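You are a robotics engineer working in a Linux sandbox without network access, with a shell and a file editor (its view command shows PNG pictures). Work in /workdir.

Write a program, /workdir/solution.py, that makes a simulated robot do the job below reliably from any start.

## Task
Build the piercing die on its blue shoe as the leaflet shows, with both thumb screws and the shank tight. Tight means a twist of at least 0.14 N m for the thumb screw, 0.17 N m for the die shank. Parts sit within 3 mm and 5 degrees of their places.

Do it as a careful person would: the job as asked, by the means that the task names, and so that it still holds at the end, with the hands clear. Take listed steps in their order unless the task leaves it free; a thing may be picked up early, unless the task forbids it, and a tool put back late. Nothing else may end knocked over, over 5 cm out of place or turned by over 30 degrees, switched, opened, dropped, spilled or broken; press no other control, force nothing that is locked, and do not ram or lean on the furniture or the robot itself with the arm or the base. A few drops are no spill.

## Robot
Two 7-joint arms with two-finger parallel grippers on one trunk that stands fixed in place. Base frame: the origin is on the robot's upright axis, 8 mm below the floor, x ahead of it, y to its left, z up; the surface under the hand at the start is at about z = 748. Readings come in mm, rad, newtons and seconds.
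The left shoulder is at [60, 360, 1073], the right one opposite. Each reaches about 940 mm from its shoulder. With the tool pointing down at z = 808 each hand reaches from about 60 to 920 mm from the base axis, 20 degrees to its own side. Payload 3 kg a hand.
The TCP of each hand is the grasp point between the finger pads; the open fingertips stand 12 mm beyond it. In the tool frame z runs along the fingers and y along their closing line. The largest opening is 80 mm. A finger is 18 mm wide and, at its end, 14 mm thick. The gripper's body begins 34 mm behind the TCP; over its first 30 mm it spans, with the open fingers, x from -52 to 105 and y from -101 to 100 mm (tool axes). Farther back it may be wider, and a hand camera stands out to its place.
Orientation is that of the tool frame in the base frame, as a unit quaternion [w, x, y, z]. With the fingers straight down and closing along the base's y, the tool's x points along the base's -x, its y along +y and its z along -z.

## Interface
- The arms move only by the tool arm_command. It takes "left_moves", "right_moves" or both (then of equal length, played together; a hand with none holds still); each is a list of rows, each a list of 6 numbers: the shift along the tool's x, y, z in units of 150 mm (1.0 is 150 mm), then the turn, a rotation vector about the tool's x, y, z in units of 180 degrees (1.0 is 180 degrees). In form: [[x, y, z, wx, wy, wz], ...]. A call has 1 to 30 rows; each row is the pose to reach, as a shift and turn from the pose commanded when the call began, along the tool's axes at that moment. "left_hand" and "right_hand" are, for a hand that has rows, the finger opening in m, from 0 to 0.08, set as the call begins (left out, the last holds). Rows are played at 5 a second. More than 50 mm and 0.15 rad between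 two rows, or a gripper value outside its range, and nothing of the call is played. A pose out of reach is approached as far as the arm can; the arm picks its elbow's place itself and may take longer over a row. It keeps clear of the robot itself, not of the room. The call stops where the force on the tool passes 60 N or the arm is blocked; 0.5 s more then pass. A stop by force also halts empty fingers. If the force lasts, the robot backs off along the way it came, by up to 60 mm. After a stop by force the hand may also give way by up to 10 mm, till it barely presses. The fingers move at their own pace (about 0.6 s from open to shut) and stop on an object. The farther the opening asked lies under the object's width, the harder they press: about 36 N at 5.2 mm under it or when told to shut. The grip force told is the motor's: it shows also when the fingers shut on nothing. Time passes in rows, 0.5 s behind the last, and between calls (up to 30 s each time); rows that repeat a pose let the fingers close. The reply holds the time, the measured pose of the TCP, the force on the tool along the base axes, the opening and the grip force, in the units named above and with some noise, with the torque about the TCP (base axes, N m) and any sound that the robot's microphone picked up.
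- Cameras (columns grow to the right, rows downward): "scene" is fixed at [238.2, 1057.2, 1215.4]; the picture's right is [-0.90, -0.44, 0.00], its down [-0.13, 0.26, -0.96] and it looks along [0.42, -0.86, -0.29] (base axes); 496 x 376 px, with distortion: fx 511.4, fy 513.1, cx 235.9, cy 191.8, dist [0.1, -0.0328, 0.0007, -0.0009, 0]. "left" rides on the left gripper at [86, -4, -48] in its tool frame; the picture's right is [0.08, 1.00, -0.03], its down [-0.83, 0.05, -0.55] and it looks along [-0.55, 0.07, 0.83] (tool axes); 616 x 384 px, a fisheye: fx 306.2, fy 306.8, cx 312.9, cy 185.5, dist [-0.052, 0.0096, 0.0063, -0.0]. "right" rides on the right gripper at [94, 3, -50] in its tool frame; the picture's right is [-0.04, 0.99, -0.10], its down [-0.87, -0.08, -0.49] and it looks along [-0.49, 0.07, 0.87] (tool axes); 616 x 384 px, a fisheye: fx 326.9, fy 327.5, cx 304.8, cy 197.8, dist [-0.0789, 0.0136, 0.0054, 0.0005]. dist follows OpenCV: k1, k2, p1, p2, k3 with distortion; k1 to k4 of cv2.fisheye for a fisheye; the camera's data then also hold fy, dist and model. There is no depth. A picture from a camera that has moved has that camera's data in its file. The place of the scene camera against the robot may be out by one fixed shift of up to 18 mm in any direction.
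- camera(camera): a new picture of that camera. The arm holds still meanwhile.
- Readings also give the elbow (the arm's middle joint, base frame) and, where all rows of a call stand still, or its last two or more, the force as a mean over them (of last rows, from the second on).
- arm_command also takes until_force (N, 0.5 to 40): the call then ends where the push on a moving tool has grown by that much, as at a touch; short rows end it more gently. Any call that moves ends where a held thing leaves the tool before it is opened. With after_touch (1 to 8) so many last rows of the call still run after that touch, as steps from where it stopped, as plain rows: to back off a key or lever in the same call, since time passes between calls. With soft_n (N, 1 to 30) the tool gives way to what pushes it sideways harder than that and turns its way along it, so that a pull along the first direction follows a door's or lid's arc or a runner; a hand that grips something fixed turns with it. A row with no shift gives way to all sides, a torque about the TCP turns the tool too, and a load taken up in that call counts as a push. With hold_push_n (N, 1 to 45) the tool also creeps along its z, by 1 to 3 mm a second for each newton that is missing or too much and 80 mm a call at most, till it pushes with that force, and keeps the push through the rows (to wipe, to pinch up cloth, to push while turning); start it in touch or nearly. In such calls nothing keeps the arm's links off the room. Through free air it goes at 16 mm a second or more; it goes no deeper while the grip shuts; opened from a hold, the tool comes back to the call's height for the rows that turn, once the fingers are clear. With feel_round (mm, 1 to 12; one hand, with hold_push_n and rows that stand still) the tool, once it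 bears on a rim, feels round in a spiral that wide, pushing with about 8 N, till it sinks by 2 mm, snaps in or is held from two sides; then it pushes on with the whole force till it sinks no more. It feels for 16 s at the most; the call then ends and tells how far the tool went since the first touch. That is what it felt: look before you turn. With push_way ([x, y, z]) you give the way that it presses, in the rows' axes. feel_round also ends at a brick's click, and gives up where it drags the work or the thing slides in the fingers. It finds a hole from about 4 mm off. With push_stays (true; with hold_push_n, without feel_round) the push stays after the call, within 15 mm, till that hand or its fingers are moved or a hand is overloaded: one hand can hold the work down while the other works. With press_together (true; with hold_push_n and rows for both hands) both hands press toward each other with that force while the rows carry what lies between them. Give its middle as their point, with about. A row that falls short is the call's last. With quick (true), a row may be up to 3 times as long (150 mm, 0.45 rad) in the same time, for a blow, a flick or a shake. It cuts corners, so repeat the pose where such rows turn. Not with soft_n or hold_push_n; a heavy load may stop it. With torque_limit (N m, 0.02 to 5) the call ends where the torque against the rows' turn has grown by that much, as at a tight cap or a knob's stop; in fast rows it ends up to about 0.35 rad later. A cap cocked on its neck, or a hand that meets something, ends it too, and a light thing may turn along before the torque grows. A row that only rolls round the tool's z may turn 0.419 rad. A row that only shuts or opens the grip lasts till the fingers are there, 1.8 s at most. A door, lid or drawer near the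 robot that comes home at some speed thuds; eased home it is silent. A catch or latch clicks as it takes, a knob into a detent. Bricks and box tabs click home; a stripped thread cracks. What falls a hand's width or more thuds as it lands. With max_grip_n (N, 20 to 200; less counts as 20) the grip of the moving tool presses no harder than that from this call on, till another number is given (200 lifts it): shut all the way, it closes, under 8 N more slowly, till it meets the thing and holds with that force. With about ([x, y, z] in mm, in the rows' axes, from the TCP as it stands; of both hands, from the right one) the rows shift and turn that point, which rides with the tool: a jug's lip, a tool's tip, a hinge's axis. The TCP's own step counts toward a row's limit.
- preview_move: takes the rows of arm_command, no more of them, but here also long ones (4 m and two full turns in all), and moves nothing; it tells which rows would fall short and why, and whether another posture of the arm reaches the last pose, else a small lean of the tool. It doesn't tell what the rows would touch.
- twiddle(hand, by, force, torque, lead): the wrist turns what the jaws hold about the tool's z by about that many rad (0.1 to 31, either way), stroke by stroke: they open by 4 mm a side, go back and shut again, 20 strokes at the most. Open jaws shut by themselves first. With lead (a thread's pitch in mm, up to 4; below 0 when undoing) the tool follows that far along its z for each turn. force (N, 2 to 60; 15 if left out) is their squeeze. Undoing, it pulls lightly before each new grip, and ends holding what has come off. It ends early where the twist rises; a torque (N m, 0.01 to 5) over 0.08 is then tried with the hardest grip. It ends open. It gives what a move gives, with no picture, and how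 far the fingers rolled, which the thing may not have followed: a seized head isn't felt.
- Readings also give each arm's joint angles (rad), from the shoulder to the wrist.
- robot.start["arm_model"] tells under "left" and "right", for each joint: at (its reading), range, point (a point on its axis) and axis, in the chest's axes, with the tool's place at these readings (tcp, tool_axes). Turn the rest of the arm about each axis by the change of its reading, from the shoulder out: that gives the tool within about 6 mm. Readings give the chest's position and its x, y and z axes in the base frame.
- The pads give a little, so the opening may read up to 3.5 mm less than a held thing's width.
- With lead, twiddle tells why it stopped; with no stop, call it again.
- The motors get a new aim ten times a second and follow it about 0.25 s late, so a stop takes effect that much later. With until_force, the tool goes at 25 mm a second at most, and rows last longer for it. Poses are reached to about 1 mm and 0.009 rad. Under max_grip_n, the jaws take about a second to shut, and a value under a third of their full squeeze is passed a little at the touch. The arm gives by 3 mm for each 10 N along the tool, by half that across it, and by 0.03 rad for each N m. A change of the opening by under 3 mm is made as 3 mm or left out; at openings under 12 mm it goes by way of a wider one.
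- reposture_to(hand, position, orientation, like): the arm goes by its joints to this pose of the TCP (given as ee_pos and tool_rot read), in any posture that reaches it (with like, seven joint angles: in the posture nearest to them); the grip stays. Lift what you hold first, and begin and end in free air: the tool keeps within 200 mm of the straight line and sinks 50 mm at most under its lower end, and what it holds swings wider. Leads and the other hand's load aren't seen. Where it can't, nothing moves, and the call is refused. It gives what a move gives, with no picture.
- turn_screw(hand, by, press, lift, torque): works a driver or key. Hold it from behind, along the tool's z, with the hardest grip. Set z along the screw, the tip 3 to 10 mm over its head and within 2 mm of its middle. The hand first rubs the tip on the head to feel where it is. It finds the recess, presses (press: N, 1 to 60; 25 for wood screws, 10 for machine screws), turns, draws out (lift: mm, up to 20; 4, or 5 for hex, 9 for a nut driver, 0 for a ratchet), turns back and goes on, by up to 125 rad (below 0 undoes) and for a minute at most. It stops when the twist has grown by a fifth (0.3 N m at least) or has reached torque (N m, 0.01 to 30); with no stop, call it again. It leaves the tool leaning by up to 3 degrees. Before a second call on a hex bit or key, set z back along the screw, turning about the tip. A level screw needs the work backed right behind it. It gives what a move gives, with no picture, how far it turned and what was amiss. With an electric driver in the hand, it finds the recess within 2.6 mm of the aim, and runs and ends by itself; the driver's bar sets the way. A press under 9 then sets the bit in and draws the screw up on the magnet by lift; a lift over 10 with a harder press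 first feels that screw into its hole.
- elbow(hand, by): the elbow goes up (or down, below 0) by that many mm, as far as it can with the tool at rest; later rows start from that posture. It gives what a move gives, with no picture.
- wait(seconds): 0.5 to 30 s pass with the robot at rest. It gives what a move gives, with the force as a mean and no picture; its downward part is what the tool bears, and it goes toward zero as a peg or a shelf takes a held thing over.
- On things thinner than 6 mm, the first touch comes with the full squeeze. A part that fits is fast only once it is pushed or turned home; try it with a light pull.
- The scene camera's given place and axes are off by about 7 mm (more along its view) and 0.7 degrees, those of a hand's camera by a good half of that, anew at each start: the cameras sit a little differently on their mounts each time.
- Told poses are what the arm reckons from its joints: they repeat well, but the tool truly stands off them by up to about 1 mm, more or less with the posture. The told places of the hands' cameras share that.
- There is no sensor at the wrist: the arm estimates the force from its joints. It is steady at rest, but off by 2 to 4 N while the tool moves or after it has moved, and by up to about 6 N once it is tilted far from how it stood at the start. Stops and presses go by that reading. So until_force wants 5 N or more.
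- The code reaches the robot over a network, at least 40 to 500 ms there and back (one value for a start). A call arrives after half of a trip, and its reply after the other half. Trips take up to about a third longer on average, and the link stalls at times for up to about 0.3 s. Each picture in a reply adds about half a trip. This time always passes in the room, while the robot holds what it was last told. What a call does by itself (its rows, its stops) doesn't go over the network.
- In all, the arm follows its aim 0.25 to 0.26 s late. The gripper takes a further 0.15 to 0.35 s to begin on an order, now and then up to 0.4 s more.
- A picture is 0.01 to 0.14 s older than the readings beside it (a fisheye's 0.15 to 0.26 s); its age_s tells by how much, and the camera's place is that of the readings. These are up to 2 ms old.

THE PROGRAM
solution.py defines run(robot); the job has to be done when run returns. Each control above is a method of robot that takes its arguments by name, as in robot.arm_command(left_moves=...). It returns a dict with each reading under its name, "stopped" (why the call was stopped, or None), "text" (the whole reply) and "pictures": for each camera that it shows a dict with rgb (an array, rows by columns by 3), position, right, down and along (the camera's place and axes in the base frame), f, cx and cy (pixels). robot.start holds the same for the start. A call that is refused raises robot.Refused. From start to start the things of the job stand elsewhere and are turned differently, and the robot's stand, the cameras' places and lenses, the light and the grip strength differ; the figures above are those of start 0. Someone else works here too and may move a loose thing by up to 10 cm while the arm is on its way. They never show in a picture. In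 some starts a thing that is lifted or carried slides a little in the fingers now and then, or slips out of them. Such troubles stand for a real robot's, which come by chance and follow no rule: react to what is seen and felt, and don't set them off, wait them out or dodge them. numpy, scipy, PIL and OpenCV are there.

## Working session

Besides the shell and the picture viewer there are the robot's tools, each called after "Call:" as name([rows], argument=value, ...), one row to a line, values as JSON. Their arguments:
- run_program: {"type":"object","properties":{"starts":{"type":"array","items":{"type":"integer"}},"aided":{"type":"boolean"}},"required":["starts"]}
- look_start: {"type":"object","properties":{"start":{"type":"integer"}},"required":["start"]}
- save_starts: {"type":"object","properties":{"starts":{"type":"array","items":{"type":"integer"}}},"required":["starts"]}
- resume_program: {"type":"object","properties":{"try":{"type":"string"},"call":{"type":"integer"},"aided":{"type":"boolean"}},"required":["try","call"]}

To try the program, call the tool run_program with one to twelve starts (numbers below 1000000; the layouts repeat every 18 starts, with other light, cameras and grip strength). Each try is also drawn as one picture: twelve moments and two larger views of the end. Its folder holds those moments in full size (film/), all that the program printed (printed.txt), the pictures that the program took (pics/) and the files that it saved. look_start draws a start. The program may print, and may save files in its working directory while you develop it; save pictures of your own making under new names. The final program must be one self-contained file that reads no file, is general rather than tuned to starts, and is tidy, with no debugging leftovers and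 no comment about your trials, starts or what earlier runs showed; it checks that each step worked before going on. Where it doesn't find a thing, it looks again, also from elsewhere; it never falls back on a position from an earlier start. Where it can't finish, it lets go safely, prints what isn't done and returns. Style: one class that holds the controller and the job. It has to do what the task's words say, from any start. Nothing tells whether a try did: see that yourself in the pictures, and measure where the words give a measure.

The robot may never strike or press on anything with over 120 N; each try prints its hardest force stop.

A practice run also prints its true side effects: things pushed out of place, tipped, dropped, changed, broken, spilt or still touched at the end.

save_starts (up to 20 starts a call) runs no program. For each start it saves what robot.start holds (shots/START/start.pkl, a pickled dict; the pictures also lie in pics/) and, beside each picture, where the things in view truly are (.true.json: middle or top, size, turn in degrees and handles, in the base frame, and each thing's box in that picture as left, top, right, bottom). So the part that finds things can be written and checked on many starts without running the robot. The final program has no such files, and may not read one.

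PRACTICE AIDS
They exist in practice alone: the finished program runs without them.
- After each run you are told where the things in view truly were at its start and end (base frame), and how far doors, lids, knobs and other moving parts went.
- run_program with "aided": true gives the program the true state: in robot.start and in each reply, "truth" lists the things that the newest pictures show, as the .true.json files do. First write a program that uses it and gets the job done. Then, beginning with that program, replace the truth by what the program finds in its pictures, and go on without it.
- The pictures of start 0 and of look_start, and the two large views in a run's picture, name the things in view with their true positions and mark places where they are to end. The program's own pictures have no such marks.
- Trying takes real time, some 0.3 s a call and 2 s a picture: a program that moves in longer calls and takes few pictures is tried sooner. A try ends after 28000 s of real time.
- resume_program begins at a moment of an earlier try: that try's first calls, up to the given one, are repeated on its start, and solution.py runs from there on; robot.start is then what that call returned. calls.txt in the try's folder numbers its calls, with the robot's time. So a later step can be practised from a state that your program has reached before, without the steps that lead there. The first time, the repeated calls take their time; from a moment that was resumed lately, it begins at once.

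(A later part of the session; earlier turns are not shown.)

```bash
cd /workdir && cat dev/p9*.py
```

```text
    # ------------------------------------------------------------------------ fitting parts

    def base_of(self, seat):
        return next(thing for thing in self.things if thing.kind == seat.base)

    def seat_pose(self, seat, above=0.):
        return self.base_of(seat).pose @ frame(pos=np.r_[seat.place, seat.top + above] * self.scale)

    def goal_of(self, seat):
        return Record(pose=self.seat_pose(seat, seat.short), floor=self.base_of(seat).pose[2, 3])

    def open_seats(self):
        """The empty seats of the leaflet's present step."""
        empty = [seat for seat in self.seats if seat.part is None]
        return [seat for seat in empty if seat.kind == empty[0].kind]

    def occupy(self, seat, part):
        part.seat, seat.part, part.pose = seat, part, self.seat_pose(seat)

    def vacate(self, seat, pose):
        """Counts a seat's part as loose again, at a pose or else as lost."""
        part, base = seat.part, self.base_of(seat)
        part.last, part.pose, part.seat, seat.part = part.pose[:3, 3], pose, None, None
        part.floor, part.ground = base.pose[2, 3], ['blue', SHAPES[base.kind].colour]

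    def view_slab(self, hand, slab, like):
        """Looks at a slab of the die and measures it; gives the pictures."""
        for _ in range(2):
            holes = placed(slab.pose, SHAPES[slab.kind].holes * (1.1, 1.1, 0))
            views = self.stereo(hand, holes, (110, 140, 175, 210, 250), like=like)
            if self.measure_slab(slab, views):
                return views
            self.locate(hand, self.shoe)
        raise Failure(f'the {slab.kind} is not seen in its place')

    def measure_slab(self, slab, views, windows=(4, 2, 1, 0.5)):
        """Measures a slab that is about where it is thought to be; False where it is not seen."""
        views = [Record(**{**vars(view), 'free': self.free_part(view, slab.pose[2, 3])}) for view in views]
        sag = self.level + SHAPES['shoe'].length * self.scale - self.shoe.pose[2, 3]
        result = self.fit_resting(views, slab.kind, shifted(slab.pose, sag * UP), 0, windows)
        self.note('slab', slab.kind, result.support, result.pose[:3, 3], result.pose[:3, 3] - slab.pose[:3, 3], np.degrees(heading(result.pose[:3, 1])))
        if result.support > 0.62:
            self.carry_along(slab, result.pose)
        return result.support > 0.62

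    def work_in(self, hand, seat, views):
        """Works the held part into or over its seat; False where it does not enter."""
        part, base = self.held[hand], self.base_of(seat)
        length = SHAPES[part.kind].length * self.scale
        entry = (seat.meet - seat.top) * self.scale + length
        self.carry_over(hand, self.goal_of(seat), entry + 20 - seat.short)
        view, grip = self.picture(hand), part.grip
        self.measure_slab(base, views + [view], (2, 1, 0.5))
        self.measure_grip(hand, view)
        if part.grip is not grip:
            self.carry_over(hand, self.goal_of(seat), entry + 20 - seat.short)
        foot, home = placed(part.grip, -length * UP), self.seat_pose(seat)[:3, 3] - length * UP

        def left_over():
            return placed(self.tool(hand), foot)[2] - home[2]

        self.settle(hand, foot, home + (entry + 3) * UP)
        self.lower(hand, left_over() + 4)
        self.note('touch', part.kind, 'left', left_over(), 'of', entry, placed(self.tool(hand), foot) - home, self.force(hand))
        for force in (12, 20, 30):
            if left_over() > seat.short + force / 10:
                self.wring(hand, force, foot, (0.26, 0.16, 0.06) if SHAPES[part.kind].round else (0.015,))
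                self.note('wrung', force, placed(self.tool(hand), foot) - home, self.force(hand))
            if left_over() > entry - 3 and force < 30:
                self.press(hand, force, feel_round=force / 6)
                self.note('felt', placed(self.tool(hand), foot) - home, self.force(hand))
            if entry - 3 > left_over() > seat.short + 12:
                self.lower(hand, left_over())
        if left_over() < min(entry - 4, seat.short + 8):
            self.carry_along(base, shifted(base.pose, (placed(self.tool(hand), foot) - home) * (1, 1, 0)))
            seat.proud = left_over()
            return True
        self.withdraw(hand)
        return False

    def insert(self, hand, seat, views):
        part = self.held[hand]
        if not self.work_in(hand, seat, views):
            views = self.view_slab(hand, self.base_of(seat), self.aim[hand])
            if not self.work_in(hand, seat, views):
                raise Failure(f'the {part.kind} does not find its seat')
        self.occupy(seat, part)
        self.release(hand)
        self.check_seat(hand, seat)

    def upright_pose(self, point, gap):
        tools = frame(np.array([attitude(yaw) for yaw in np.radians(np.arange(0, 360, 10))]), point)
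        return self.choose_pose(HANDS, tools, gap)

    def press_home(self, seat):
        """Presses a part down with the closed fingertips and feels that it sits at its height."""
        tip, top = FINGERTIP * UP, self.seat_pose(seat)[:3, 3]
        hand, tool = self.upright_pose(top + (FINGERTIP + 3) * UP, 0)
        self.reach(hand, shifted(tool, 25 * UP))
        self.set_gap(hand, 0)
        self.lower(hand, 30)
        for force in (15, 30, 42):
            self.press(hand, force)
            proud = placed(self.tool(hand), tip)[2] - top[2]
            self.note('pressed', force, proud, self.force(hand))
            if proud < 1.5:
                break
        self.withdraw(hand)
        if proud < -4:
            self.vacate(seat, None)
            raise Failure(f'the {seat.kind} is not felt in its seat')
        if proud > max(6, seat.proud - 1):      # it is jammed, and is best taken out and set in anew
            self.vacate(seat, shifted(seat.part.pose, proud * UP))
        seat.proud = proud
        if proud > 2.5:
            raise Failure(f'the {seat.kind} stands {proud:.0f} mm proud')

    def turn_head(self, hand, seat, **options):
        """Turns a screw's head between the fingers; True where the twist rose."""
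        height = seat.part.pose[2, 3] + 5 - self.tool(hand)[2, 3]
        self.shift(hand, height * UP, until_force=10)
        self.reading = self.robot.twiddle(hand=hand, lead=THREAD_PITCH * self.scale, **options)
        self.aim[hand] = self.tool(hand)
        self.note('tw', options, self.tool(hand)[:3, 3] - seat.part.pose[:3, 3], self.reading['stopped'], self.reading['fingers rolled'], self.reading['strokes'], self.spy_on(hand, seat))
        return any(words in (self.reading['stopped'] or '') for words in ('twist', 'too hard'))

    def tighten(self, seat):
        """Runs a screw down lightly, then tightens it by a short turn, which cannot swing the shoe round."""
        part, gap = seat.part, grip_width(seat.kind, self.scale) + PICK_OPENING
        hand, tool = self.upright_pose(part.pose[:3, 3] + 5 * UP, gap)
        self.view_slab(hand, self.base_of(seat), tool)
        self.reach(hand, frame(tool[:3, :3], part.pose[:3, 3] + 35 * UP))
        self.set_gap(hand, gap)
        self.settle(hand, np.zeros(3), part.pose[:3, 3] + 5 * UP)
        torques = iter(TIGHT[seat.kind] * (1.05 + 0.6 ** np.arange(1, 11)))     # weak fingers slip at the higher ones
        tight = any(self.turn_head(hand, seat, by=31, force=20, torque=0.1)
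                    and self.turn_head(hand, seat, by=0.5, force=60, torque=next(torques)) for _ in range(10))
        self.withdraw(hand)
        if not tight:
            raise Failure(f'the {seat.kind} does not get tight')
        seat.proud = 0
        self.view_slab(hand, self.base_of(seat), tool)
        self.check_seat(hand, seat)
        if seat.proud > 2.5:
            raise Failure(f'the {seat.kind} is tight but stands {seat.proud:.0f} mm proud')

    def seen_proud(self, seat, views):
        """How high pictures show a part over its seat, and how well they show it there."""
        part, floor = seat.part, self.base_of(seat).pose[2, 3]
        result = self.fit_upright(self.bare(views, part.pose[2, 3], [], [part]), part.kind, part.pose, floor, seat.short + 10)
        return result.pose[2, 3] - part.pose[2, 3], result.support

    def check_seat(self, hand, seat):
        """Looks whether a part stands in its seat, and how high; it is taken for lost where it does not."""
        part = seat.part
        proud, support = self.seen_proud(seat, [self.picture(hand)])
        if support < 0.65:
            proud, support = self.seen_proud(seat, self.stereo(hand, self.landmarks(part)))
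        self.note('SEATED', part.kind, support, proud, seat.proud, [round(t['foot_top_z'][1] - part.pose[2, 3], 1) for t in self.robot.truth or [] if norm(np.array(t['centre'][:2]) - part.pose[:2, 3]) < 4 and part.kind in t['name']])
        if support < 0.45:
            self.vacate(seat, None)
            raise Failure(f'the {part.kind} is not in its seat')
        seat.proud = max(seat.proud, proud)

    # ------------------------------------------------------------------------ the job

    def choose_part(self, seat):
        """The handiest part for a seat, and its plan; one that has fallen goes first."""
        def cost(plan):
            return plan.cost if plan else np.inf

        def ease(pose):
            lying = Record(pose=pose, floor=part.floor)
            return cost(self.plan(part, lying, self.goal_of(seat))), cost(self.plan(part, lying, lying))

        parts = self.loose_parts(seat.kind)
        parts = [part for part in parts if part.last is not None and part.floor > self.level + 2] or parts
        for part in parts:
            if SHAPES[part.kind].plain and abs(part.pose[2, 2]) < 0.5:      # either end may be its top
                part.pose = min((part.pose, tilted(part.kind, part.pose, self.scale, (np.pi, 0, 0))), key=ease)
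        return min(((part, self.plan(part, part, self.goal_of(seat))) for part in parts), key=lambda option: cost(option[1]))

    def fill(self, seat):
        """Brings the handiest part of the right kind to a seat, by way of the bench if need be."""
        goal = self.goal_of(seat)
        for relays in range(4):
            part, plan = self.choose_part(seat)
            stopover = None
            if plan is None or (plan.cost > 3.5 and not relays and not self.in_rack(part)):
                stopover = self.stopover(part, goal)
                self.note('relay?', part.kind, plan and plan.cost, stopover and (stopover.cost, stopover.onward))
            if stopover and (plan is None or stopover.onward < plan.cost - 1):
                self.relay(part, stopover)
            elif plan:
                views = self.view_slab(plan.hand, self.base_of(seat), plan.place)
                self.pick(part, goal, plan)
                return self.insert(plan.hand, seat, views)
            else:
                self.free_up(part)
        raise Failure(f'no grip brings the {seat.kind} to its seat')

    def complete(self, seat):
        if seat.part is None:
            self.fill(seat)
        if seat.kind in TIGHT:
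            self.tighten(seat)
        elif seat.proud > 1.2 and seat.kind != 'spring':
            self.press_home(seat)

    def find_lost(self):
        """Searches for the parts whose place is not known: where they were last, then everywhere."""
        def search(points, **wishes):
            for point in points:
                if self.lost_parts():
                    self.search_at(point, **wishes)

        for part in self.loose_parts():
            if part.missed and part.pose is not None:
                self.note('MISSED', part.kind)
                part.last, part.pose = part.pose[:3, 3], None
        search([part.last for part in self.lost_parts() if part.last is not None], heights=(170, 200, 240, 280))
        for aside in (70, -70, 0):
            if self.lost_parts():
                self.search_bench(self.overview(aside), 0.6)
            search(self.hiding_places() if aside > 0 else ())
        if self.lost_parts():
            raise Failure(f'the {self.lost_parts()[0].kind} is not found')

    def let_go(self):
        """Gets the hands clear of the work and empty."""
        for hand in HANDS:
            if hand not in self.parked:
                self.withdraw(hand)
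            if self.held[hand] is not None:
                self.put_aside(hand)

    def attempt(self, step, *arguments, tries=8):
        """Does a step; after a failure it clears the hands, finds what got lost and starts over."""
        for tried in range(tries):
            try:
                if tried or any(self.held.values()):
                    self.let_go()
                if self.bench is not None:
                    self.find_lost()
                return step(*arguments)
            except (Failure, self.robot.Refused) as failure:
                self.note('FAILURE', failure)
                if tried == tries - 1:
                    raise

    def run(self):
        done = 0
        try:
            self.attempt(self.survey, tries=2)
            self.checkpoint('survey')
            home = self.shoe.pose
            self.attempt(self.bring_shoe_near)
            for seat in self.seats[:LAST]:
                self.checkpoint(seat.kind)
                if seat.kind == 'post':
                    with suppress(Failure):
                        self.attempt(self.fetch_from_behind, tries=4)
                self.attempt(self.complete, seat)
                done += 1
            self.attempt(self.drag, self.shoe, home, 22, False, tries=2)
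        except (Failure, self.robot.Refused) as failure:
            print(f'Stopped: {failure}. Not done:', ', '.join(seat.kind for seat in self.seats[done:]) or 'putting the die back')
            with suppress(Failure, self.robot.Refused):
                self.let_go()
        with suppress(Failure):
            for hand in HANDS:
                self.park(hand)
```

```bash
cd /workdir && cat dev/p4*.py
```

```text
class Failure(Exception):
    """A step that did not work."""


class DieBuilder:
    """Drives the two arms and does the job."""

    def __init__(self, robot):
        self.robot = robot
        self.reading = robot.start
        chest = np.array(robot.start['chest position'])
        self.shoulder = {h: chest + robot.start['arm_model'][h]['point'][0] for h in HANDS}
        self.aim = {h: self.tool(h) for h in HANDS}         # the commanded pose, as far as known
        self.aim_age = {h: 1 for h in HANDS}
        self.held = {h: None for h in HANDS}
        self.parked = set()
        self.unreached = {h: [] for h in HANDS}
        self.correction = {h: None for h in HANDS}
        self.latest = {h: self.view_of(robot.start, h, None) for h in HANDS}
        self.seats = [Record(kind=kind, place=place, base=base, top=top, meet=meet, short=short, part=None, proud=None)
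                      for kind, places, base, top, meet, short in STEPS for place in places]
        self.parts = [Record(kind=seat.kind, pose=None, floor=None, ground=None, last=None, missed=False,
                             seat=None, grip=None, width=None) for seat in self.seats]
        self.shoe, self.block, self.leaflet = (Record(kind=kind, pose=None) for kind in ('shoe', 'block', 'leaflet'))
        self.things = [self.shoe, self.block, self.leaflet, *self.parts]
        self.bench = None                                   # the corners of its outline
        self.level, self.scale = BENCH_LEVEL, 0.96          # first guesses; the survey measures both

    # ------------------------------------------------------------------------ readings

    def tool(self, hand):
        w, x, y, z = self.reading[hand + '_tool_rot']
        return frame(Rotation.from_quat([x, y, z, w]).as_matrix(), self.reading[hand + '_ee_pos'])

    def gap(self, hand):
        return self.reading[hand + '_finger_gap']

    def force(self, hand):
        return np.array(self.reading[hand + '_contact_force'])

    def joints(self, hand):
        return np.array(self.reading[hand + '_joint angles'])

    def winding(self, hand):
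        """How far the joints that turn an arm about its own length are from their middles."""
        return np.abs(self.joints(hand)[[0, 2, 4]]).max()

    def view_of(self, reply, hand, green):
        return make_view(reply['pictures'][hand], hand, self.tool(hand), self.gap(hand), self.correction[hand], green)

    def picture(self, hand):
        self.latest[hand] = self.view_of(self.robot.camera(camera=hand), hand, self.latest[hand].green)
        self.notice_moves(self.latest[hand])
        return self.latest[hand]

    # ------------------------------------------------------------------------ reach and room

    def wrist(self, hand, tools, toward=None):
        """Where the wrist lies when it is turned toward the shoulder or a given way, and the way to it."""
        axis = tools[..., :3, 2]
        flange = tools[..., :3, 3] - 207 * axis
        toward = self.shoulder[hand] - flange if toward is None else toward
        way = unit(toward - axis * np.sum(toward * axis, -1, keepdims=True))
        return flange + 88 * way, way

    def forearm(self, hand, tools):
        """The way from the wrist to the raised elbow."""
        arm = self.shoulder[hand] - self.wrist(hand, tools)[0]
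        cos = np.minimum((norm(arm) ** 2 + FOREARM ** 2 - UPPER_ARM ** 2) / (2 * norm(arm) * FOREARM), 1)[..., None]
        return cos * unit(arm) + np.sqrt(1 - cos ** 2) * unit(UP - unit(arm) * unit(arm)[..., 2:])

    def stretch(self, hand, tools):
        return norm(self.wrist(hand, tools)[0] - self.shoulder[hand])

    def twist(self, hand, tools):
        """The last joint's angle from the middle of its range, anticlockwise from above."""
        way = self.wrist(hand, tools)[1]
        angle = np.arctan2(np.sum(way * tools[..., :3, 1], -1), np.sum(way * tools[..., :3, 0], -1))
        return wrap(angle + SIDE[hand] * np.pi / 4)

    def bend(self, hand, tools):
        """How far the hand is bent up from the line of the forearm."""
        outward = unit((self.wrist(hand, tools)[0] - self.shoulder[hand]) * (1, 1, 0))
        of_hand, of_forearm = (np.arctan2(np.sum(way * outward, -1), -way[..., 2])
                               for way in (tools[..., :3, 2], -self.forearm(hand, tools)))
        return of_hand - of_forearm

    def strain(self, hand, tools):
        """A cost that grows toward the limits of an arm and is infinite beyond them."""
        stretch, twist, bend = self.stretch(hand, tools), np.abs(self.twist(hand, tools)), self.bend(hand, tools)
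        cost = (ramp(stretch, FULL_STRETCH - 25, FULL_STRETCH) ** 2 + ramp(bend, 0.15, 0.33)
                + 0.5 * ramp(twist, 1.9, 2.65) + 0.03 * twist)
        for pose in self.unreached[hand]:
            alike = (norm(tools[..., :3, 3] - pose[:3, 3]) < 100) & (norm(tools[..., :3, 0] - pose[:3, 0]) < 0.5)
            cost = cost + 3 * alike
        return np.where((stretch < FULL_STRETCH) & (twist < 2.65) & (bend < 0.33), cost, np.inf)

    def obstacles(self, without=()):
        rows = [(0, 0, 0, 0, 0, 0, 0)]
        for thing in self.things:
            if thing.pose is not None and not any(thing is other for other in (*without, *self.held.values())):
                rows += prisms(thing.kind, thing.pose, self.scale)
        return np.array(rows)

    def safe_height(self):
        """A height above all that may be there without being known; what has fallen may lie on other things."""
        def top(part):
            shape = SHAPES[part.kind]
            if part.last is None:
                return self.level + shape.length
            return shape.length + max(thing.pose[2, 3] + 15 * (not shape.round) for thing in self.bearers([part]))

        return max([self.level + 20, *map(top, self.lost_parts())]) + 15

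    def bearers(self, parts):
        """What parts can come to rest on: any of them on a slab, and a slab also on pins and posts."""
        flat = not all(SHAPES[part.kind].round for part in parts)
        return [thing for thing in (self.shoe, self.block, *self.parts)
                if thing.pose is not None and (flat or not SHAPES[thing.kind].round)]

    def load_points(self, hand):
        part = self.held[hand]
        return placed(part.grip, np.vstack(solids(part.kind, self.scale))) if part else np.zeros((0, 3))

    def arm_balls(self, hand, tool, points):
        """The hand's points, the wrist and the forearm with its bulge, as centres and radii in the base frame."""
        forearm = self.forearm(hand, tool)
        wrist, way = self.wrist(hand, tool, forearm + 0.2 * UP)
        inward = SIDE[hand] * np.cross(way, tool[:3, 2])
        centres = np.vstack([placed(tool, [*points, -140 * UP, -200 * UP]), wrist + FOREARM_BALLS[:, :2] @ (forearm, inward)])
        return centres, np.r_[np.zeros(len(points)), 58, 55, FOREARM_BALLS[:, 2]]

    def clearance(self, hand, tool, points, obstacles):
        centres, radii = self.arm_balls(hand, tool, points)
        ahead = (centres - tool[:3, 3]) @ tool[:3, 2]
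        under_arm = (centres[:, 2] - radii)[radii > 0].min() - 25
        near = obstacles[plan_distance(tool[:3, 3], obstacles) < np.where(obstacles[:, 6] > under_arm, 450, 150)]
        flat = plan_distance(centres, np.vstack([obstacles[:1], near]))
        above = centres[:, 2, None] - np.r_[0, near[:, 6]]
        apart = np.hypot(np.maximum(flat, 0), np.maximum(above, 0)) + np.minimum(np.maximum(flat, above), 0)
        apart += np.clip(4 * above, 0, 6) * (ahead > 0)[:, None]        # fingertips may pass low
        over_bench = centres[:, 2] - radii - self.level + 50 * (ahead > -8)
        return min((apart - radii[:, None]).min(), over_bench.min())

    def crowding(self, hand, tool, points, obstacles):
        room = self.clearance(hand, tool, points, obstacles)
        return 1.5 * (1 - ramp(room, 1, 9)) ** 2 if room > 1 else np.inf

    def choose_pose(self, hands, tools, gap, costs=0., onward=0., without=()):
        """The hand and the one of some poses that is the easiest to reach and has room."""
        obstacles, body, options = self.obstacles(without), hand_points(gap), []
        for hand in hands:
            turn = np.abs(self.twist(hand, tools) - self.twist(hand, self.aim[hand]))
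            strain = np.maximum(self.strain(hand, tools), self.strain(hand, shifted(tools, onward)))
            effort = costs + strain + 0.05 * turn + 0.4 * (hand in self.parked)
            i, cost = self.cheapest(effort, lambda i: self.crowding(hand, tools[i], body, obstacles))
            options.append((cost, hand, i))
        _, hand, i = min(options)
        if i is None:
            raise Failure(f'no hand gets to {tools[0, :3, 3].round()}')
        return hand, tools[i]

    def cheapest(self, costs, surcharge):
        """The index with the lowest cost plus surcharge(index), and that sum; few are worked out."""
        best, lowest = None, np.inf
        for i in np.argsort(costs)[:1500]:
            if costs[i] >= lowest:
                break
            total = costs[i] + surcharge(i)
            if total < lowest:
                best, lowest = i, total
        return best, lowest

    # ------------------------------------------------------------------------ moving

    def rows(self, hand, poses):
        steps = np.linalg.inv(self.aim[hand]) @ np.array(poses)
        return np.c_[steps[:, :3, 3] / 150, rotvec(steps[:, :3, :3]) / np.pi]

    def play(self, hand, poses, **options):
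        """Sends poses of the tool as rows; False where the arm stopped early."""
        for first in range(0, len(poses), 30):
            some, start = poses[first:first + 30], self.aim[hand]
            self.reading = self.robot.arm_command(**{hand + '_moves': self.rows(hand, some).tolist()}, **options)
            self.track_aim(hand, start, some[-1], options)
            self.check_hold(hand)
            if 'leant on' in self.reading['text']:
                self.unreached[hand].append(some[-1])
            if self.reading['stopped'] or 'out of reach' in self.reading['text']:
                return False
        return True

    def check_hold(self, hand):
        part = self.held[hand]
        if part is not None and self.gap(hand) < max(part.width - 6, 2):
            self.held[hand], part.pose, part.last = None, None, self.tool(hand)[:3, 3]
            raise Failure(f'the {part.kind} slipped out of the fingers')

    def track_aim(self, hand, start, end, options):
        """Rows count from the commanded pose, which the replies do not give: keep up with it."""
        tool, text = self.tool(hand), self.reading['text']
        yielding = 'hold_push_n' in options or 'soft_n' in options
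        if "row's line" in text and not yielding:
            way = unit(end[:3, 3] - start[:3, 3])
            self.aim[hand] = shifted(end, way * ((tool[:3, 3] - end[:3, 3]) @ way))
        elif self.reading['stopped'] or 'out of reach' in text or yielding:
            self.aim[hand], self.aim_age[hand] = tool, 1
        else:
            self.aim[hand] = end

    def blend_aim(self, hand):
        """In free air the tool scatters about the commanded pose, which sharpens its estimate."""
        self.aim_age[hand] = min(self.aim_age[hand] + 1, 8)
        error = np.linalg.inv(self.aim[hand]) @ self.tool(hand)
        gain = 1 if norm(error[:3, 3]) > 3 else 1 / self.aim_age[hand]
        self.aim[hand] = self.aim[hand] @ frame(rotation(gain * rotvec(error[:3, :3])), gain * error[:3, 3])

    def sweep(self, hand, start, end, shares):
        """Poses between two, turning the way that the last joint's range allows."""
        def split(pose):
            axis = np.cross(-UP, pose[:3, 2])
            swing = unit(axis) * np.arctan2(norm(axis), -pose[2, 2])
            return swing, heading(-(rotation(-swing) @ pose[:3, 0]))

        (swing, yaw), (end_swing, end_yaw) = split(start), split(end)
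        twist = self.twist(hand, end) - self.twist(hand, start)
        turn = twist + wrap(end_yaw - yaw - twist)
        return [frame(rotation(swing + s * (end_swing - swing)) @ attitude(yaw + s * turn),
                      start[:3, 3] + s * (end[:3, 3] - start[:3, 3])) for s in shares]

    def path(self, hand, start, end, step=45.):
        """Rows from one pose to another that start and end gently."""
        probe = np.array(self.sweep(hand, start, end, np.linspace(0, 1, 9)))
        turn = 8 * norm(rotvec(probe[:-1, :3, :3].transpose(0, 2, 1) @ probe[1:, :3, :3])).max()
        full = max(norm(end[:3, 3] - start[:3, 3]) / step, turn / 0.14)
        speeds = np.r_[0.5, np.ones(int(np.ceil(full)) - 1), 0.5] if full > 0.3 else np.ones(1)
        return self.sweep(hand, start, end, np.cumsum(speeds) / speeds.sum())

    def route(self, hand, goals, step=45.):
        return [pose for start, end in zip((self.aim[hand], *goals), goals) for pose in self.path(hand, start, end, step)]

    def in_reach(self, hand, *goals):
        poses = self.route(hand, goals)
        rows = self.rows(hand, poses[::-(len(poses) // 30 + 1)][::-1])
        for before, row in zip(rows, rows[1:]):         # a preview wants turns that run on past 180 degrees
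            row[3:] = min((row[3:], row[3:] - 2 * unit(row[3:])), key=lambda turn: norm(turn - before[3:]))
        return 'fall short' not in self.robot.preview_move(**{hand + '_moves': rows.tolist()})['text']

    def move(self, hand, *goals, step=45., rest=0, **options):
        poses = self.route(hand, goals, step)
        return self.play(hand, poses + poses[-1:] * rest, **options)

    def shift(self, hand, way, **options):
        return self.move(hand, shifted(self.aim[hand], way), **options)

    def go_over(self, hand, goal, rest):
        """Goes up, across and down to a pose, over everything known; False where it falls short."""
        start, obstacles = self.aim[hand], self.obstacles()
        points = np.vstack([hand_points(self.gap(hand)), self.load_points(hand)])
        height = max(start[2, 3], goal[2, 3])
        slant_is_free = True
        for pose in self.sweep(hand, start, goal, np.linspace(0, 1, 3 * len(self.path(hand, start, goal)))):
            centres, radii = self.arm_balls(hand, pose, points)
            beside = plan_distance(centres, obstacles) < radii[:, None] + 18
            floor = np.where(beside, obstacles[:, 6], self.safe_height() - 20).max(1)
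            lack = (floor + 15 + radii - centres[:, 2]).max()
            height, slant_is_free = max(height, pose[2, 3] + lack), slant_is_free and lack < -50
        over = [] if slant_is_free else [shifted(pose, UP * (height - pose[2, 3])) for pose in (start, goal)]
        for attempt in range(2 if self.in_reach(hand, *over, goal) else 0):
            self.parked.discard(hand)
            self.move(hand, *over[attempt:], goal, step=25 if self.held[hand] else 45, rest=rest)
            if self.reading['stopped'] or 'leant on' in self.reading['text'] or norm(self.force(hand)) > 22:
                raise Failure(f'the {hand} arm met something on its way')
            self.blend_aim(hand)
            error = np.linalg.inv(goal) @ self.tool(hand)
            if norm(error[:3, 3]) < 4 and norm(rotvec(error[:3, :3])) < 0.03:
                return True
        self.note('UNREACHED', hand, goal[:3, 3], goal[:3, 2], goal[:3, 0], self.stretch(hand, goal), self.twist(hand, goal), self.joints(hand))
        return False

    def travel(self, hand, goal):
        """The same with the other arm out of the way; an arm that has wound itself up is unwound first."""
        self.park(OTHER[hand])
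        if self.held[hand] is None and self.winding(hand) > 1.8:
            self.park(hand)
        arrived = self.go_over(hand, goal, 3)
        if not arrived and self.winding(hand) > 1:
            self.park(hand)
            arrived = self.go_over(hand, goal, 3)
        if not arrived:
            self.unreached[hand].append(goal)
        return arrived

    def reach(self, hand, goal):
        if not self.travel(hand, goal):
            raise Failure(f'the {hand} arm does not reach {goal[:3, 3].round()}')

    def park(self, hand):
        """Takes an arm out of the way and into a plain posture."""
        if hand not in self.parked:
            home = self.shoulder[hand] + (350, 210 * SIDE[hand], -50)
            if not self.go_over(hand, frame(DOWN, home), 0) or self.winding(hand) > 0.9:
                self.note('REPOSTURE', hand, self.joints(hand))
                self.shift(hand, (home - self.aim[hand][:3, 3]) * UP, step=25)
                self.reading = self.robot.reposture_to(hand=hand, position=home.tolist(), orientation=[0, 0, 1, 0],
                                                       like=list(self.robot.start[hand + '_joint angles']))
                self.aim[hand], self.aim_age[hand] = self.tool(hand), 1
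            self.parked.add(hand)

    def settle(self, hand, point, target, tolerance=0.5):
        """Brings a point of the tool gently to a target, with nudges that take out the arm's scatter."""
        for gain in (1, 0.6, 0.5, 0.5):
            error = target - placed(self.tool(hand), point)
            self.note('  stage', -error, self.force(hand))
            if norm(error[:2]) < tolerance and abs(error[2]) < 0.6:
                break
            if not self.shift(hand, gain * error, step=12, rest=1, until_force=10):
                return False
        return True

    def press_way(self, hand, inward=0.):
        """Downward in the tool's axes. A loaded arm creeps outward, so a firm push is aimed inward."""
        toward = unit((self.shoulder[hand] - self.aim[hand][:3, 3]) * (1, 1, 0))
        return (self.aim[hand][:3, :3].T @ unit(inward * toward - UP)).tolist()

    def lower(self, hand, depth):
        """Goes down by depth at most; True where it touched something."""
        return not self.shift(hand, -depth * UP, step=3, until_force=7)

    def bear_down(self, hand, force):
        """Loads a touching tool by the arm's own give, so that it sinks only a little if it slips off."""
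        left = force * ARM_GIVE
        for _ in range(3):
            depth = min(0.7 * (force - self.force(hand)[2]) * ARM_GIVE, left)
            self.shift(hand, -depth * UP, step=3)
            left -= depth
            self.note('  bear', depth, self.force(hand), self.tool(hand)[:3, 3])

    def press(self, hand, force, poses=None, **options):
        way = self.press_way(hand, 0 if options else 0.15)
        self.play(hand, poses or [self.aim[hand]] * 7, hold_push_n=force, push_way=way, **options)

    def wring(self, hand, force, point, angles):
        """Presses while turning to and fro about a point of the tool, as far as there is room."""
        pivot = frame(pos=placed(self.aim[hand], point))
        body, obstacles = hand_points(self.gap(hand)), self.obstacles()

        def turned_by(angle):
            return pivot @ frame(spin(angle)) @ np.linalg.inv(pivot) @ self.aim[hand]

        def has_room(angle):
            return min(self.clearance(hand, turned_by(a), body, obstacles) for a in (angle, -angle)) > 1

        angle = next(filter(has_room, angles), angles[-1])
        self.press(hand, force, [turned_by(angle * np.sin(np.pi * row / 6)) for row in (0, *range(13), 0)])

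    def set_gap(self, hand, gap):
        self.play(hand, [self.aim[hand]], **{hand + '_hand': float(np.clip(gap, 0, 80)) / 1000})
```

```bash
cd /workdir && cat dev/p7*.py; cat dev/p1*.py
```

```text
    # ------------------------------------------------------------------------ choosing a grip

    def fingertip_height(self, tools, gap):
        corners = lattice((-9, 9), (-gap / 2 - 14, gap / 2 + 14), (-7, FINGERTIP))
        return tools[..., 2, 3] + (tools[..., 2, :3] @ corners.T).min(-1)

    def is_handy(self, kind, tools, gap, floor):
        """Whether the fingers close about level, point down steeply enough and stay off a floor."""
        return ((np.abs(tools[..., 2, 1]) < (0.1 if SHAPES[kind].round else 0.6)) & (tools[..., 2, 2] < -0.58)
                & (self.fingertip_height(tools, gap) > floor + 1))

    def plan(self, part, start, goal, hands=HANDS, without=(), also=()):
        """The best hand and grip that serve both ends of a move; each end has a pose and a floor."""
        obstacles = np.array([*self.obstacles([part, *without]), *also])
        lying = max(abs(end.pose[2, 2]) for end in (start, goal)) < 0.5
        for grips in (square_grips, skew_grips)[:1 + lying]:
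            plans = [self.plan_with(hand, part.kind, family, (start, goal), obstacles)
                     for hand, family in product(hands, grips(part.kind, self.scale))]
            if any(plans):
                return min(filter(None, plans), key=lambda plan: plan.cost)
        return None

    def plan_with(self, hand, kind, family, ends, obstacles):
        def best_of(group):
            """The few best grips of a group that are handy at both ends, by end and turn of the part."""
            tools = np.stack([end.pose @ turns @ group[0][:, None] for end in ends], 1)
            handy = self.is_handy(kind, tools, family.width, np.array([[end.floor] for end in ends]))
            best = np.flatnonzero(handy.any(2).all(1))[:GRIPS_PER_SLANT]
            return tools[best], handy[best], group[1][best]

        def with_room(end, i):
            return self.cheapest(strains[i, end], lambda j: self.crowding(hand, tools[i, end, j], bodies[end], obstacles))

        turns = symmetries(kind)
        bodies = hand_points(family.opening), hand_points(family.width + RELEASE_OPENING)
        tools, handy, costs = map(np.concatenate, zip(*map(best_of, family.groups)))
        strains = np.where(handy, self.strain(hand, tools), np.inf)
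        least = strains.min(2).sum(1)
        i, cost = self.cheapest(costs + least, lambda i: with_room(0, i)[1] + with_room(1, i)[1] - least[i])
        if i is None:
            return None
        pick, place = (tools[i, end, with_room(end, i)[0]] for end in (0, 1))
        return Record(hand=hand, width=family.width, opening=family.opening, pick=pick, place=place, cost=cost)

    # ------------------------------------------------------------------------ picking

    def landmarks(self, thing):
        """Points of a thing that a picture of it should show."""
        points = placed(thing.pose, np.vstack(solids(thing.kind, self.scale)))[::3]
        return points[points[:, 2] > points[:, 2].max() - 30]

    def stereo(self, hand, points, heights=(100, 125, 155, 190), **wishes):
        first = self.look(hand, points, heights=heights, **wishes)
        return [first, self.look(hand, points, heights=heights, beside=first, **wishes)]

    def inspect(self, hand, part, like=None):
        """Measures a loose part from close by; it is taken for lost where it is not seen."""
        views = self.stereo(hand, self.landmarks(part), like=like)
        expected, least = part.pose, 0.45
        if not self.is_sunk(part):
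            part.pose = None
            here = Record(area=around(expected[:3, 3], 130), floor=part.floor, ground=part.ground, thing=None)
            self.find_parts(views, [here], [part])
        if part.pose is None:
            part.pose, least = expected, 0.65
        if SHAPES[part.kind].plain and part.pose[:3, 2] @ expected[:3, 2] < -0.5:
            part.pose = tilted(part.kind, part.pose, self.scale, (np.pi, 0, 0))
        self.confirm(part, views, (3, 1.5, 0.7, 0.4), least)
        return views

    def is_sunk(self, part):
        """Whether a part stands in a hole."""
        return placed(part.pose, np.vstack(solids(part.kind, self.scale)))[:, 2].min() < part.floor - 5

    def in_rack(self, part):
        return part.pose[2, 2] > 0.99 and self.is_sunk(part)

    def confirm(self, part, views, windows, least=0.45):
        views = self.bare(views, self.landmarks(part)[:, 2].max(), part.ground, [part])
        result = self.fit_resting(views, part.kind, part.pose, part.floor - 1, windows)
        self.note('confirm', part.kind, result.support, np.array(result.supports), result.pose[:3, 3], result.pose[:3, 3] - part.pose[:3, 3])
        part.pose = result.pose
        if result.support < least or result.supports[-1] < 0.35:
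            part.last, part.pose = part.pose[:3, 3], None
            raise Failure(f'the {part.kind} is no longer where it was')

    def pick(self, part, goal, plan):
        """Takes a part with a grip that suits its goal and lifts it clear."""
        hand = plan.hand
        views = self.inspect(hand, part, plan.pick)
        plan = self.plan(part, part, goal, [hand])
        if plan is None:
            raise Failure(f'no grip serves the {part.kind} as it lies')
        width = part.width = plan.width
        part.grip = np.linalg.inv(plan.pick) @ part.pose
        self.note('plan', part.kind, hand, plan.cost, part.grip[:3, 3], plan.pick[:3, 2], plan.place[:3, 2])
        rise = self.landmarks(part)[:, 2].max() - self.fingertip_height(plan.pick, width)
        self.reach(hand, shifted(plan.pick, (rise + 25) * UP))
        self.confirm(part, views + [self.picture(hand)], (1.5, 0.7, 0.4))
        self.set_gap(hand, plan.opening)
        for height, tolerance in ((rise + 3, 1), (0, 0.6)):
            self.settle(hand, part.grip[:3, 3], part.pose[:3, 3] + height * UP, tolerance)
            if placed(self.tool(hand), part.grip[:3, 3])[2] > part.pose[2, 3] + height + 1.5:
                raise Failure(f'the fingers met something over the {part.kind}')
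        part.grip[[0, 2], 3] = (np.linalg.inv(self.tool(hand)) @ part.pose)[[0, 2], 3]
        self.set_gap(hand, 0)
        self.note('grip', self.gap(hand), width, part.grip[:3, 3], self.force(hand))
        if not width - 4 < self.gap(hand) < plan.opening - PICK_OPENING + 1:
            self.set_gap(hand, plan.opening)
            raise Failure(f'the fingers did not get the {part.kind}')
        self.held[hand] = part
        self.shift(hand, 35 * UP, step=8)

    def release(self, hand):
        part, self.held[hand] = self.held[hand], None
        self.set_gap(hand, max(part.width, self.gap(hand)) + RELEASE_OPENING)
        self.withdraw(hand)

    def withdraw(self, hand):
        """Rises until there is room for the open hand; an empty hand then opens."""
        body, obstacles = np.vstack([hand_points(40), hand_points(80), self.load_points(hand)]), self.obstacles()
        rises = (rise for rise in range(40, 160, 10)
                 if self.clearance(hand, shifted(self.tool(hand), rise * UP), body, obstacles) > 14)
        self.shift(hand, next(rises, 160) * UP, step=15)
        if self.held[hand] is None:
            self.set_gap(hand, 80)

    def place_pose(self, hand, goal):
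        """The best pose of the tool that puts the held part at a goal."""
        part = self.held[hand]
        tools = goal.pose @ symmetries(part.kind) @ np.linalg.inv(part.grip)
        gap = part.width + RELEASE_OPENING
        handy = self.is_handy(part.kind, tools, gap, goal.floor - 1.5)
        return self.choose_pose([hand], tools, gap, np.where(handy, 0, np.inf))[1]

    def carry_over(self, hand, goal, height):
        for _ in range(4):
            if self.travel(hand, shifted(self.place_pose(hand, goal), height * UP)):
                return
        raise Failure(f'the {hand} arm does not get the {self.held[hand].kind} to its place')

    def measure_grip(self, hand, view):
        """Corrects how the held part sits in the fingers, by the least slide that explains a picture."""
        part = self.held[hand]
        view = Record(**{**vars(view), 'free': np.ones_like(view.free)})

        def fitted(down, turn, freedom):
            pose = shifted(view.tool @ frame(rotation([0, turn, 0])) @ part.grip, -down * UP)
            spread = np.array([2 * freedom, 0.4, 2 * freedom, 0.003, 0.06 * freedom, 0.005, 0])
            result = fit([view], part.kind, pose, self.scale, view.tool, spread, (1.5, 0.7, 0.4))
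            result.merit = result.support - 0.015 * abs(down) - 0.6 * abs(turn)
            return result

        expected = fitted(0, 0, 0.15)
        slid = max((fitted(down, turn, 1) for down, turn in product((0, 3, 6, -3), (0, 0.1, -0.1, 0.2, -0.2))),
                   key=lambda result: result.merit)
        self.note('in hand', part.kind, expected.support, slid.support, (np.linalg.inv(view.tool) @ slid.pose)[:3, 3] - part.grip[:3, 3], np.degrees(rotvec(view.tool[:3, :3].T @ slid.pose[:3, :3] @ part.grip[:3, :3].T))[1])
        if slid.merit > max(expected.support + 0.25, 0.55):
            part.grip = np.linalg.inv(view.tool) @ slid.pose
"""Builds the piercing die D-33 with two arms, their hand cameras and their sense of force.

Lengths are in mm and angles in rad. A thing's frame lies in the middle of its upper face or
end, with z pointing out of it. The sizes below are nominal: one common scale is measured on
the shoe.
"""
from contextlib import suppress
from functools import cache, partial, reduce
from itertools import product
from types import SimpleNamespace as Record

import cv2
import numpy as np
from scipy.optimize import least_squares, linprog
from scipy.spatial.transform import Rotation

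# ---------------------------------------------------------------------------- the parts

POST_SEATS = [(-60, 0), (60, 0)]
DOWEL_SEATS = [(-29, -16), (29, 16)]
SCREW_SEATS = [(-29, 16), (29, -16)]
PUNCH_SEATS = [(-9.5, 0), (9.5, 0)]
STOP_SEAT = (0, 39)
LABEL = np.array([(x, y, 0) for x in range(-26, 27, 2) for y in (-47, -42, -37)])     # at the shoe's front
PIN_SLOTS = [(x, -30) for x in (-70.5, -23.5, 23.5, 70.5)]     # in the wooden block
SLOTS = {'dowel': PIN_SLOTS, 'punch': PIN_SLOTS, 'post': [(-60.5, 20), (-5.5, 20)]}
SLOT_DEPTH = 20


def bores(seats, diameter):
    return [(x, y, diameter / 2) for x, y in seats]


def slab(size, colour, holes):
    return Record(round=False, plain=False, size=np.array(size, float), length=size[2], colour=colour,
                  holes=np.array(holes, float))


def turned(*steps, bore=0., chamfer=0.8):
    """A round part: from its top down, the (length, diameter, colour) of each step."""
    ends = np.cumsum([0] + [step[0] for step in steps])
    return Record(round=True, length=ends[-1], radius=steps[0][1] / 2, bore=bore / 2, chamfer=chamfer,
                  colour=steps[0][2], plain=len(steps) == 1,
                  steps=[(-a, -b, s[1] / 2, s[2]) for a, b, s in zip(ends, ends[1:], steps)])


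CORNER_HOLES = bores(DOWEL_SEATS, 8.4) + bores(SCREW_SEATS, 7)
SHAPES = {
    'shoe': slab((190, 100, 24), 'blue', bores(POST_SEATS, 16) + bores(SCREW_SEATS, 6.4)
                 + bores(DOWEL_SEATS + [STOP_SEAT], 8)),
    'block': slab((190, 200, 24), 'wood', bores([(-70.5, -75), (-23.5, -75), (59.5, 20)], 6.4)
                  + bores([(23.5, -75)], 9)),
    'die plate': slab((80, 52, 16), 'grey', CORNER_HOLES + bores(PUNCH_SEATS, 15.3)),
    'stripper': slab((80, 52, 11), 'grey', CORNER_HOLES + bores(PUNCH_SEATS, 9)),
    'punch plate': slab((156, 44, 14), 'grey', bores(POST_SEATS, 16.6) + bores(PUNCH_SEATS, 11.4)),
    'top plate': slab((156, 44, 12), 'blue', bores(POST_SEATS, 16.6) + bores([(0, 0)], 7.2)),
    'dowel': turned((41, 8, 'steel')),
    'post': turned((118, 16, 'steel'), chamfer=1.2),
    'punch': turned((4, 11, 'black'), (34, 8, 'black'), (8, 6, 'black'), chamfer=0.3),
    'button': turned((16, 15, 'yellow'), bore=6),
    'stop pin': turned((16, 14, 'red'), (22, 8, 'steel')),
    'spring': turned((64, 27, 'yellow'), bore=19, chamfer=0.3),
    'screw': turned((12, 22, 'yellow'), (5, 10, 'yellow'), (33, 5.4, 'steel')),
    'shank': turned((20, 25, 'steel'), (6, 25, 'black'), (14, 25, 'steel'), (17, 5.4, 'steel'), chamfer=1.5),
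}

# The leaflet's steps: the part, its seats and the slab that they are measured from; then, over
# that slab, the height of the seated part's top, the height at which its foot meets the guiding
# hole or pin, and how far short of its seat the fingers may have to let go of it.
STEPS = [
    ('dowel', DOWEL_SEATS, 'shoe', 29, 0, 0),
    ('die plate', [(0, 0)], 'shoe', 16, 29, 0),
    ('button', PUNCH_SEATS, 'die plate', 0, 0, 9),
    ('stop pin', [STOP_SEAT], 'shoe', 26, 0, 0),
    ('stripper', [(0, 0)], 'die plate', 11, 13, 0),
    ('screw', SCREW_SEATS, 'stripper', 17, 0, 12),
    ('post', POST_SEATS, 'shoe', 98, 0, 0),
    ('spring', POST_SEATS, 'shoe', 64, 98, 8),
    ('punch plate', [(0, 0)], 'shoe', 78, 98, 0),
    ('punch', PUNCH_SEATS, 'punch plate', 0, 0, 12),
    ('top plate', [(0, 0)], 'punch plate', 12, 20, 2),
    ('shank', [(0, 0)], 'top plate', 40, 0, 5),
]
TIGHT = {'screw': 0.14, 'shank': 0.17}     # N m
THREAD_PITCH = 1.
SEARCH_ORDER = [('punch plate', 'top plate'), ('die plate', 'stripper'), ('spring',), ('post',), ('screw',),
                ('stop pin',), ('shank',), ('button',), ('punch',), ('dowel',)]
BENCH_LEVEL = 745.              # roughly
WORK_AREA = (400, -680), (1120, 680)
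LEAFLET_HALF_WIDTH = 215
LEAFLET_SLOPE = 0.42            # how far the leaflet leans back for each mm of height

# ---------------------------------------------------------------------------- geometry

HANDS = ('left', 'right')
OTHER = {'left': 'right', 'right': 'left'}
SIDE = {'left': 1, 'right': -1}
UP = np.array([0., 0., 1.])
DOWN = np.diag([-1., 1., -1.])  # the tool with its fingers straight down
FINGERTIP = 12.                 # how far the fingertips stand beyond the TCP


def rotation(vector):
    return Rotation.from_rotvec(vector).as_matrix()


def rotvec(matrix):
    return Rotation.from_matrix(matrix).as_rotvec()


def spin(angle):
    return rotation(np.multiply.outer(angle, UP))


def attitude(yaw, lean=0., roll=0.):
    """The tool facing yaw, with its fingers leaned that way (camera down) and rolled sideways."""
    return spin(yaw) @ rotation([0, -lean, 0]) @ rotation([roll, 0, 0]) @ DOWN


def wrap(angle):
    return (angle + np.pi) % (2 * np.pi) - np.pi


def norm(v):
    return np.linalg.norm(v, axis=-1)


def unit(v):
    return v / np.maximum(norm(v), 1e-9)[..., None]


def heading(v):
    return np.arctan2(v[..., 1], v[..., 0])


def ramp(x, low, high):
    return np.clip((x - low) / (high - low), 0, 1)


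def frame(rot=np.eye(3), pos=(0, 0, 0)):
    """A pose, or a stack of poses, as 4 x 4 matrices."""
    pose = np.zeros(np.broadcast_shapes(np.shape(rot)[:-2], np.shape(pos)[:-1]) + (4, 4))
    pose[..., :3, :3], pose[..., :3, 3], pose[..., 3, 3] = rot, pos, 1
    return pose


def shifted(pose, shift):
    return frame(pose[..., :3, :3], pose[..., :3, 3] + shift)


def placed(pose, points):
    return np.asarray(points, float) @ pose[:3, :3].T + pose[:3, 3]


def circle(radius, count, z=0.):
    a = np.arange(count) * 2 * np.pi / count
    return np.c_[radius * np.cos(a), radius * np.sin(a), np.full(count, z)]


def lattice(xs, ys, zs=(0.,)):
    return np.array(list(product(xs, ys, zs)), float).reshape(-1, 3)


def span(low, high, step):
    return np.linspace(low, high, int(np.ceil(abs(high - low) / step)) + 1)


def around(point, reach):
    return point[:2] - reach, point[:2] + reach


def rim(half_x, half_y, step, z=0.):
    return np.vstack([lattice(span(-half_x, half_x, step), (-half_y, half_y), [z]),
                      lattice((-half_x, half_x), span(-half_y, half_y, step)[1:-1], [z])])


def hand_boxes(gap):
    """The hand as boxes (x range, y range, z range) in the tool frame, pads first."""
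    g = gap / 2
    finger = [((-9, 9), (g, g + 14), (-7, FINGERTIP)), ((-10, 10), (g + 8, g + 19), (-15, -7)),
              ((-11, 11), (g + 10, g + 26), (-34, -15))]
    boxes = [(x, sorted((s * y[0], s * y[1])), z) for x, y, z in finger for s in (1, -1)]
    return boxes + [((-22, 22), (-102, 102), (-50, -34)), ((-32, 32), (-104, 104), (-110, -50)),
                    ((-53, -22), (-17, 17), (-82, -45)), ((32, 80), (-10, 10), (-100, -66)),
                    ((74, 112), (-20, 20), (-86, -46))]
```

```bash
cd /workdir && grep -n "ARM_GIVE\|SHOVE_SKEW\|PICK_OPENING =\|RELEASE_OPENING =\|FOREARM_BALLS =" dev/p*.py | head -20; cat tmp/ed.py; cat dev/t_job.py; cat dev/t_slip.py; cat dev/debug.py
```

```text
dev/p3_fit.py:171:FOREARM_BALLS = np.array([(0, 0, 68), (60, 0, 62), (120, 0, 62), (180, 0, 62),     # along, inward, radius
dev/p3_fit.py:174:ARM_GIVE = 0.33                 # mm for each newton along the tool
dev/p3_fit.py:175:PICK_OPENING = 10.              # how much wider than a part the fingers come down on it
dev/p3_fit.py:176:RELEASE_OPENING = 8.
dev/p3_fit.py:178:SHOVE_SKEW = 0.25               # how far askew a slab follows a push on its side
dev/p4_arm.py:333:        left = force * ARM_GIVE
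dev/p4_arm.py:335:            depth = min(0.7 * (force - self.force(hand)[2]) * ARM_GIVE, left)
dev/p8_room.py:118:        askew = np.clip(way * (normal == 0) / abs(way[axis]), -SHOVE_SKEW, SHOVE_SKEW)
dev/p8_room.py:151:            needed = np.abs(way[:2]) > (8 + SHOVE_SKEW * abs(way[1]), 8)
dev/p8_room.py:227:        costs = 4 * ramp(sideways - SHOVE_SKEW * forward, 15, 45)
def sub(p,a,b):
    import glob
    p=glob.glob(f'/workdir/dev/{p}*.py')[0] if '/' not in p else p
    s=open(p).read(); assert s.count(a)==1,(p,a,s.count(a)); open(p,'w').write(s.replace(a,b))
def put(name,text,after=None):
    """replaces (or adds after another) a function or method; empty text removes it"""
    import glob,re
    for p in sorted(glob.glob('/workdir/dev/p[1-9]*.py')):
        L=open(p).read().split('\n')
        for i,l in enumerate(L):
            m=re.match(r'( *)def '+(after or name)+r'\(',l)
            if m and len(m[1])==(4 if re.search(r'p[4-9]',p) and '(self' in l else 0):
                j=i+1
                while j<len(L) and (not L[j].strip() or len(L[j])-len(L[j].lstrip())>len(m[1])): j+=1
                while not L[j-1].strip(): j-=1
                new=text.strip('\n').split('\n') if text else []
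                if after: L[j:j]=['']*(1 if m[1] else 2)+new
                elif new: L[i:j]=new
                else: L[i-(1 if m[1] else 2):j]=[]
                open(p,'w').write('\n'.join(L)); return
    raise KeyError(name)
def run(robot):
    b = DieBuilder(Spy(robot))
    try:
        b.run()
    except Exception:
        b.note(traceback.format_exc())
LAST = 99
LAST = 99
_rng = np.random.default_rng()
_play, _pick = DieBuilder.play, DieBuilder.pick
P = {'post': 0.6, 'die plate': 0.5, 'punch': 0.5, 'dowel': 0.45}
def pick2(self, part, goal, plan):
    self.slip = int(_rng.integers(4, 26)) if not getattr(part, 'slipped', 0) and _rng.random() < P.get(part.kind, 0.4) else None
    _pick(self, part, goal, plan)
def play2(self, hand, poses, **options):
    part = self.held[hand]
    if part is not None and not options and getattr(self, 'slip', None) is not None:
        k = self.slip; self.slip -= len(poses)
        if self.slip < 0:
            self.slip = None; part.slipped = 1
            if k: _play(self, hand, poses[:k])
            _play(self, hand, poses[k:k + 4], **{hand + '_hand': (part.width + 8) / 1000})
            self.note('INJECT', part.kind, self.tool(hand)[:3, 3], placed(self.tool(hand), self.load_points(hand))[:, 2].min() - self.level)
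            self.set_gap(hand, 0); self.set_gap(hand, 0)
    return _play(self, hand, poses, **options)
DieBuilder.play, DieBuilder.pick = play2, pick2
DieBuilder.tighten = lambda self, seat: None
def run(robot):
    b = DieBuilder(Spy(robot))
    try:
        b.attempt(b.survey, tries=2); b.checkpoint('survey'); home = b.shoe.pose
        def guarded(step, *a):
            try:
                b.attempt(step, *a, tries=4); return True
            except (Failure, robot.Refused) as f:
                b.note('GIVEUP', f)
                with suppress(Failure): b.let_go()
                b.parts = [p for p in b.parts if p.pose is not None]
        guarded(b.bring_shoe_near) or guarded(b.bring_shoe_near)
        for seat in b.seats:
            if any(s.part is None and (s.kind == seat.base or (s.kind, seat.kind) in (('post', 'spring'), ('spring', 'punch plate'))) for s in b.seats) or not b.loose_parts(seat.kind): continue
            b.checkpoint(seat.kind); guarded(b.complete, seat)
        _shove = DieBuilder.shove
        def shove(self, slab, axis, way, turn, by):
            if axis == 0 and by is slab and b.seats[-2].part: raise Failure('x')
            return _shove(self, slab, axis, way, turn, by)
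        DieBuilder.shove = shove
        guarded(b.drag, b.shoe, home, 22, False)
    except Exception:
        b.note(traceback.format_exc())
    import resource; b.note('MEM', resource.getrusage(0).ru_maxrss // 1000)

# ======== debug harness (not in the final file)
import pickle, time, traceback
np.set_printoptions(precision=2, suppress=True, linewidth=200)
_LOG = open('log.txt', 'w'); _T0 = time.time()
def _fmt(a):
    if isinstance(a, (float, np.floating)): return f'{a:.3f}'
    return str(a)
def _note(self, *a):
    print(f'[{self.robot.n} t{self.reading["time"]:.0f} r{time.time()-_T0:.0f}]', *map(_fmt, a), file=_LOG, flush=True)
DieBuilder.note = _note
class Spy:
    def __init__(s, robot):
        s.r = robot; s.start = robot.start; s.Refused = robot.Refused; s.n = 0; s.truth = robot.start.get('truth')
        s.f = open('trace.txt', 'w')
    def __getattr__(s, name):
        def call(**kw):
            r = getattr(s.r, name)(**kw); s.n += 1
            if 'truth' in r: s.truth = r['truth']
            if isinstance(s.truth, dict): s.truth = s.truth.get('things')
            h = kw.get('hand') or ('left' if 'left_moves' in kw else 'right')
            o = {k: (len(v) if k.endswith('moves') else v) for k, v in kw.items()}
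            extra = [l for l in r['text'].split('\n') if l.split(':')[0] not in s.start and 'joints allow' not in l and 'mean force' not in l and 'so far' not in l]
            st = '' if name in ('camera', 'preview_move') else f"t{r['time']} {r[h+'_ee_pos']} F{r[h+'_contact_force']} M{r[h+'_moment']} gap {r[h+'_finger_gap']} {r[h+'_gripper_force']} q7 {r[h+'_joint angles'][6]}"
            print(s.n, name, o, st, ' | '.join(e[:230] for e in extra), file=s.f, flush=True)
            return r
        return call
_picture = DieBuilder.picture
def _pic(self, hand):
    v = _picture(self, hand); v.n = self.robot.n
    import os; os.makedirs('v', exist_ok=True)
    state = {k: x for k, x in vars(self).items() if k not in ('robot', 'latest')}
    d = {k: x for k, x in vars(v).items() if k not in ('free', 'shades', 'colours')}
    d['rgb'] = cv2.imencode('.png', v.rgb)[1]
    pickle.dump((d, state, self.robot.truth), open(f'v/{v.n:04d}.pkl', 'wb'))
    return v
DieBuilder.picture = _pic

def _checkpoint(self, name):
    import os; os.makedirs('c', exist_ok=True)
    state = {k: x for k, x in vars(self).items() if k not in ('robot', 'latest')}
    pickle.dump((self.robot.n, state), open(f'c/{self.robot.n:04d}.pkl', 'wb'))
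    self.note('CHECKPOINT', name)
DieBuilder.checkpoint = _checkpoint
def _restore(robot, blob):
    import base64, zlib
    n, state = pickle.loads(zlib.decompress(base64.b64decode(blob)))
    b = DieBuilder.__new__(DieBuilder); vars(b).update(state)
    b.robot = Spy(robot); b.robot.n = n; b.robot.start = state['reading']; b.latest = {}
    for h in HANDS: b.picture(h)
    return b
RESUME = None
def _spy_on(self, hand, seat):
    self.picture(hand)
    return [(t['name'][:5], t['centre'][:2], round(t['foot_top_z'][1] - seat.part.pose[2, 3], 1), t['yaw']) for t in self.robot.truth or [] if (seat.kind in t['name'] and norm(np.array(t['centre'][:2]) - seat.part.pose[:2, 3]) < 15) or seat.base in t['name']]
DieBuilder.spy_on = _spy_on
```

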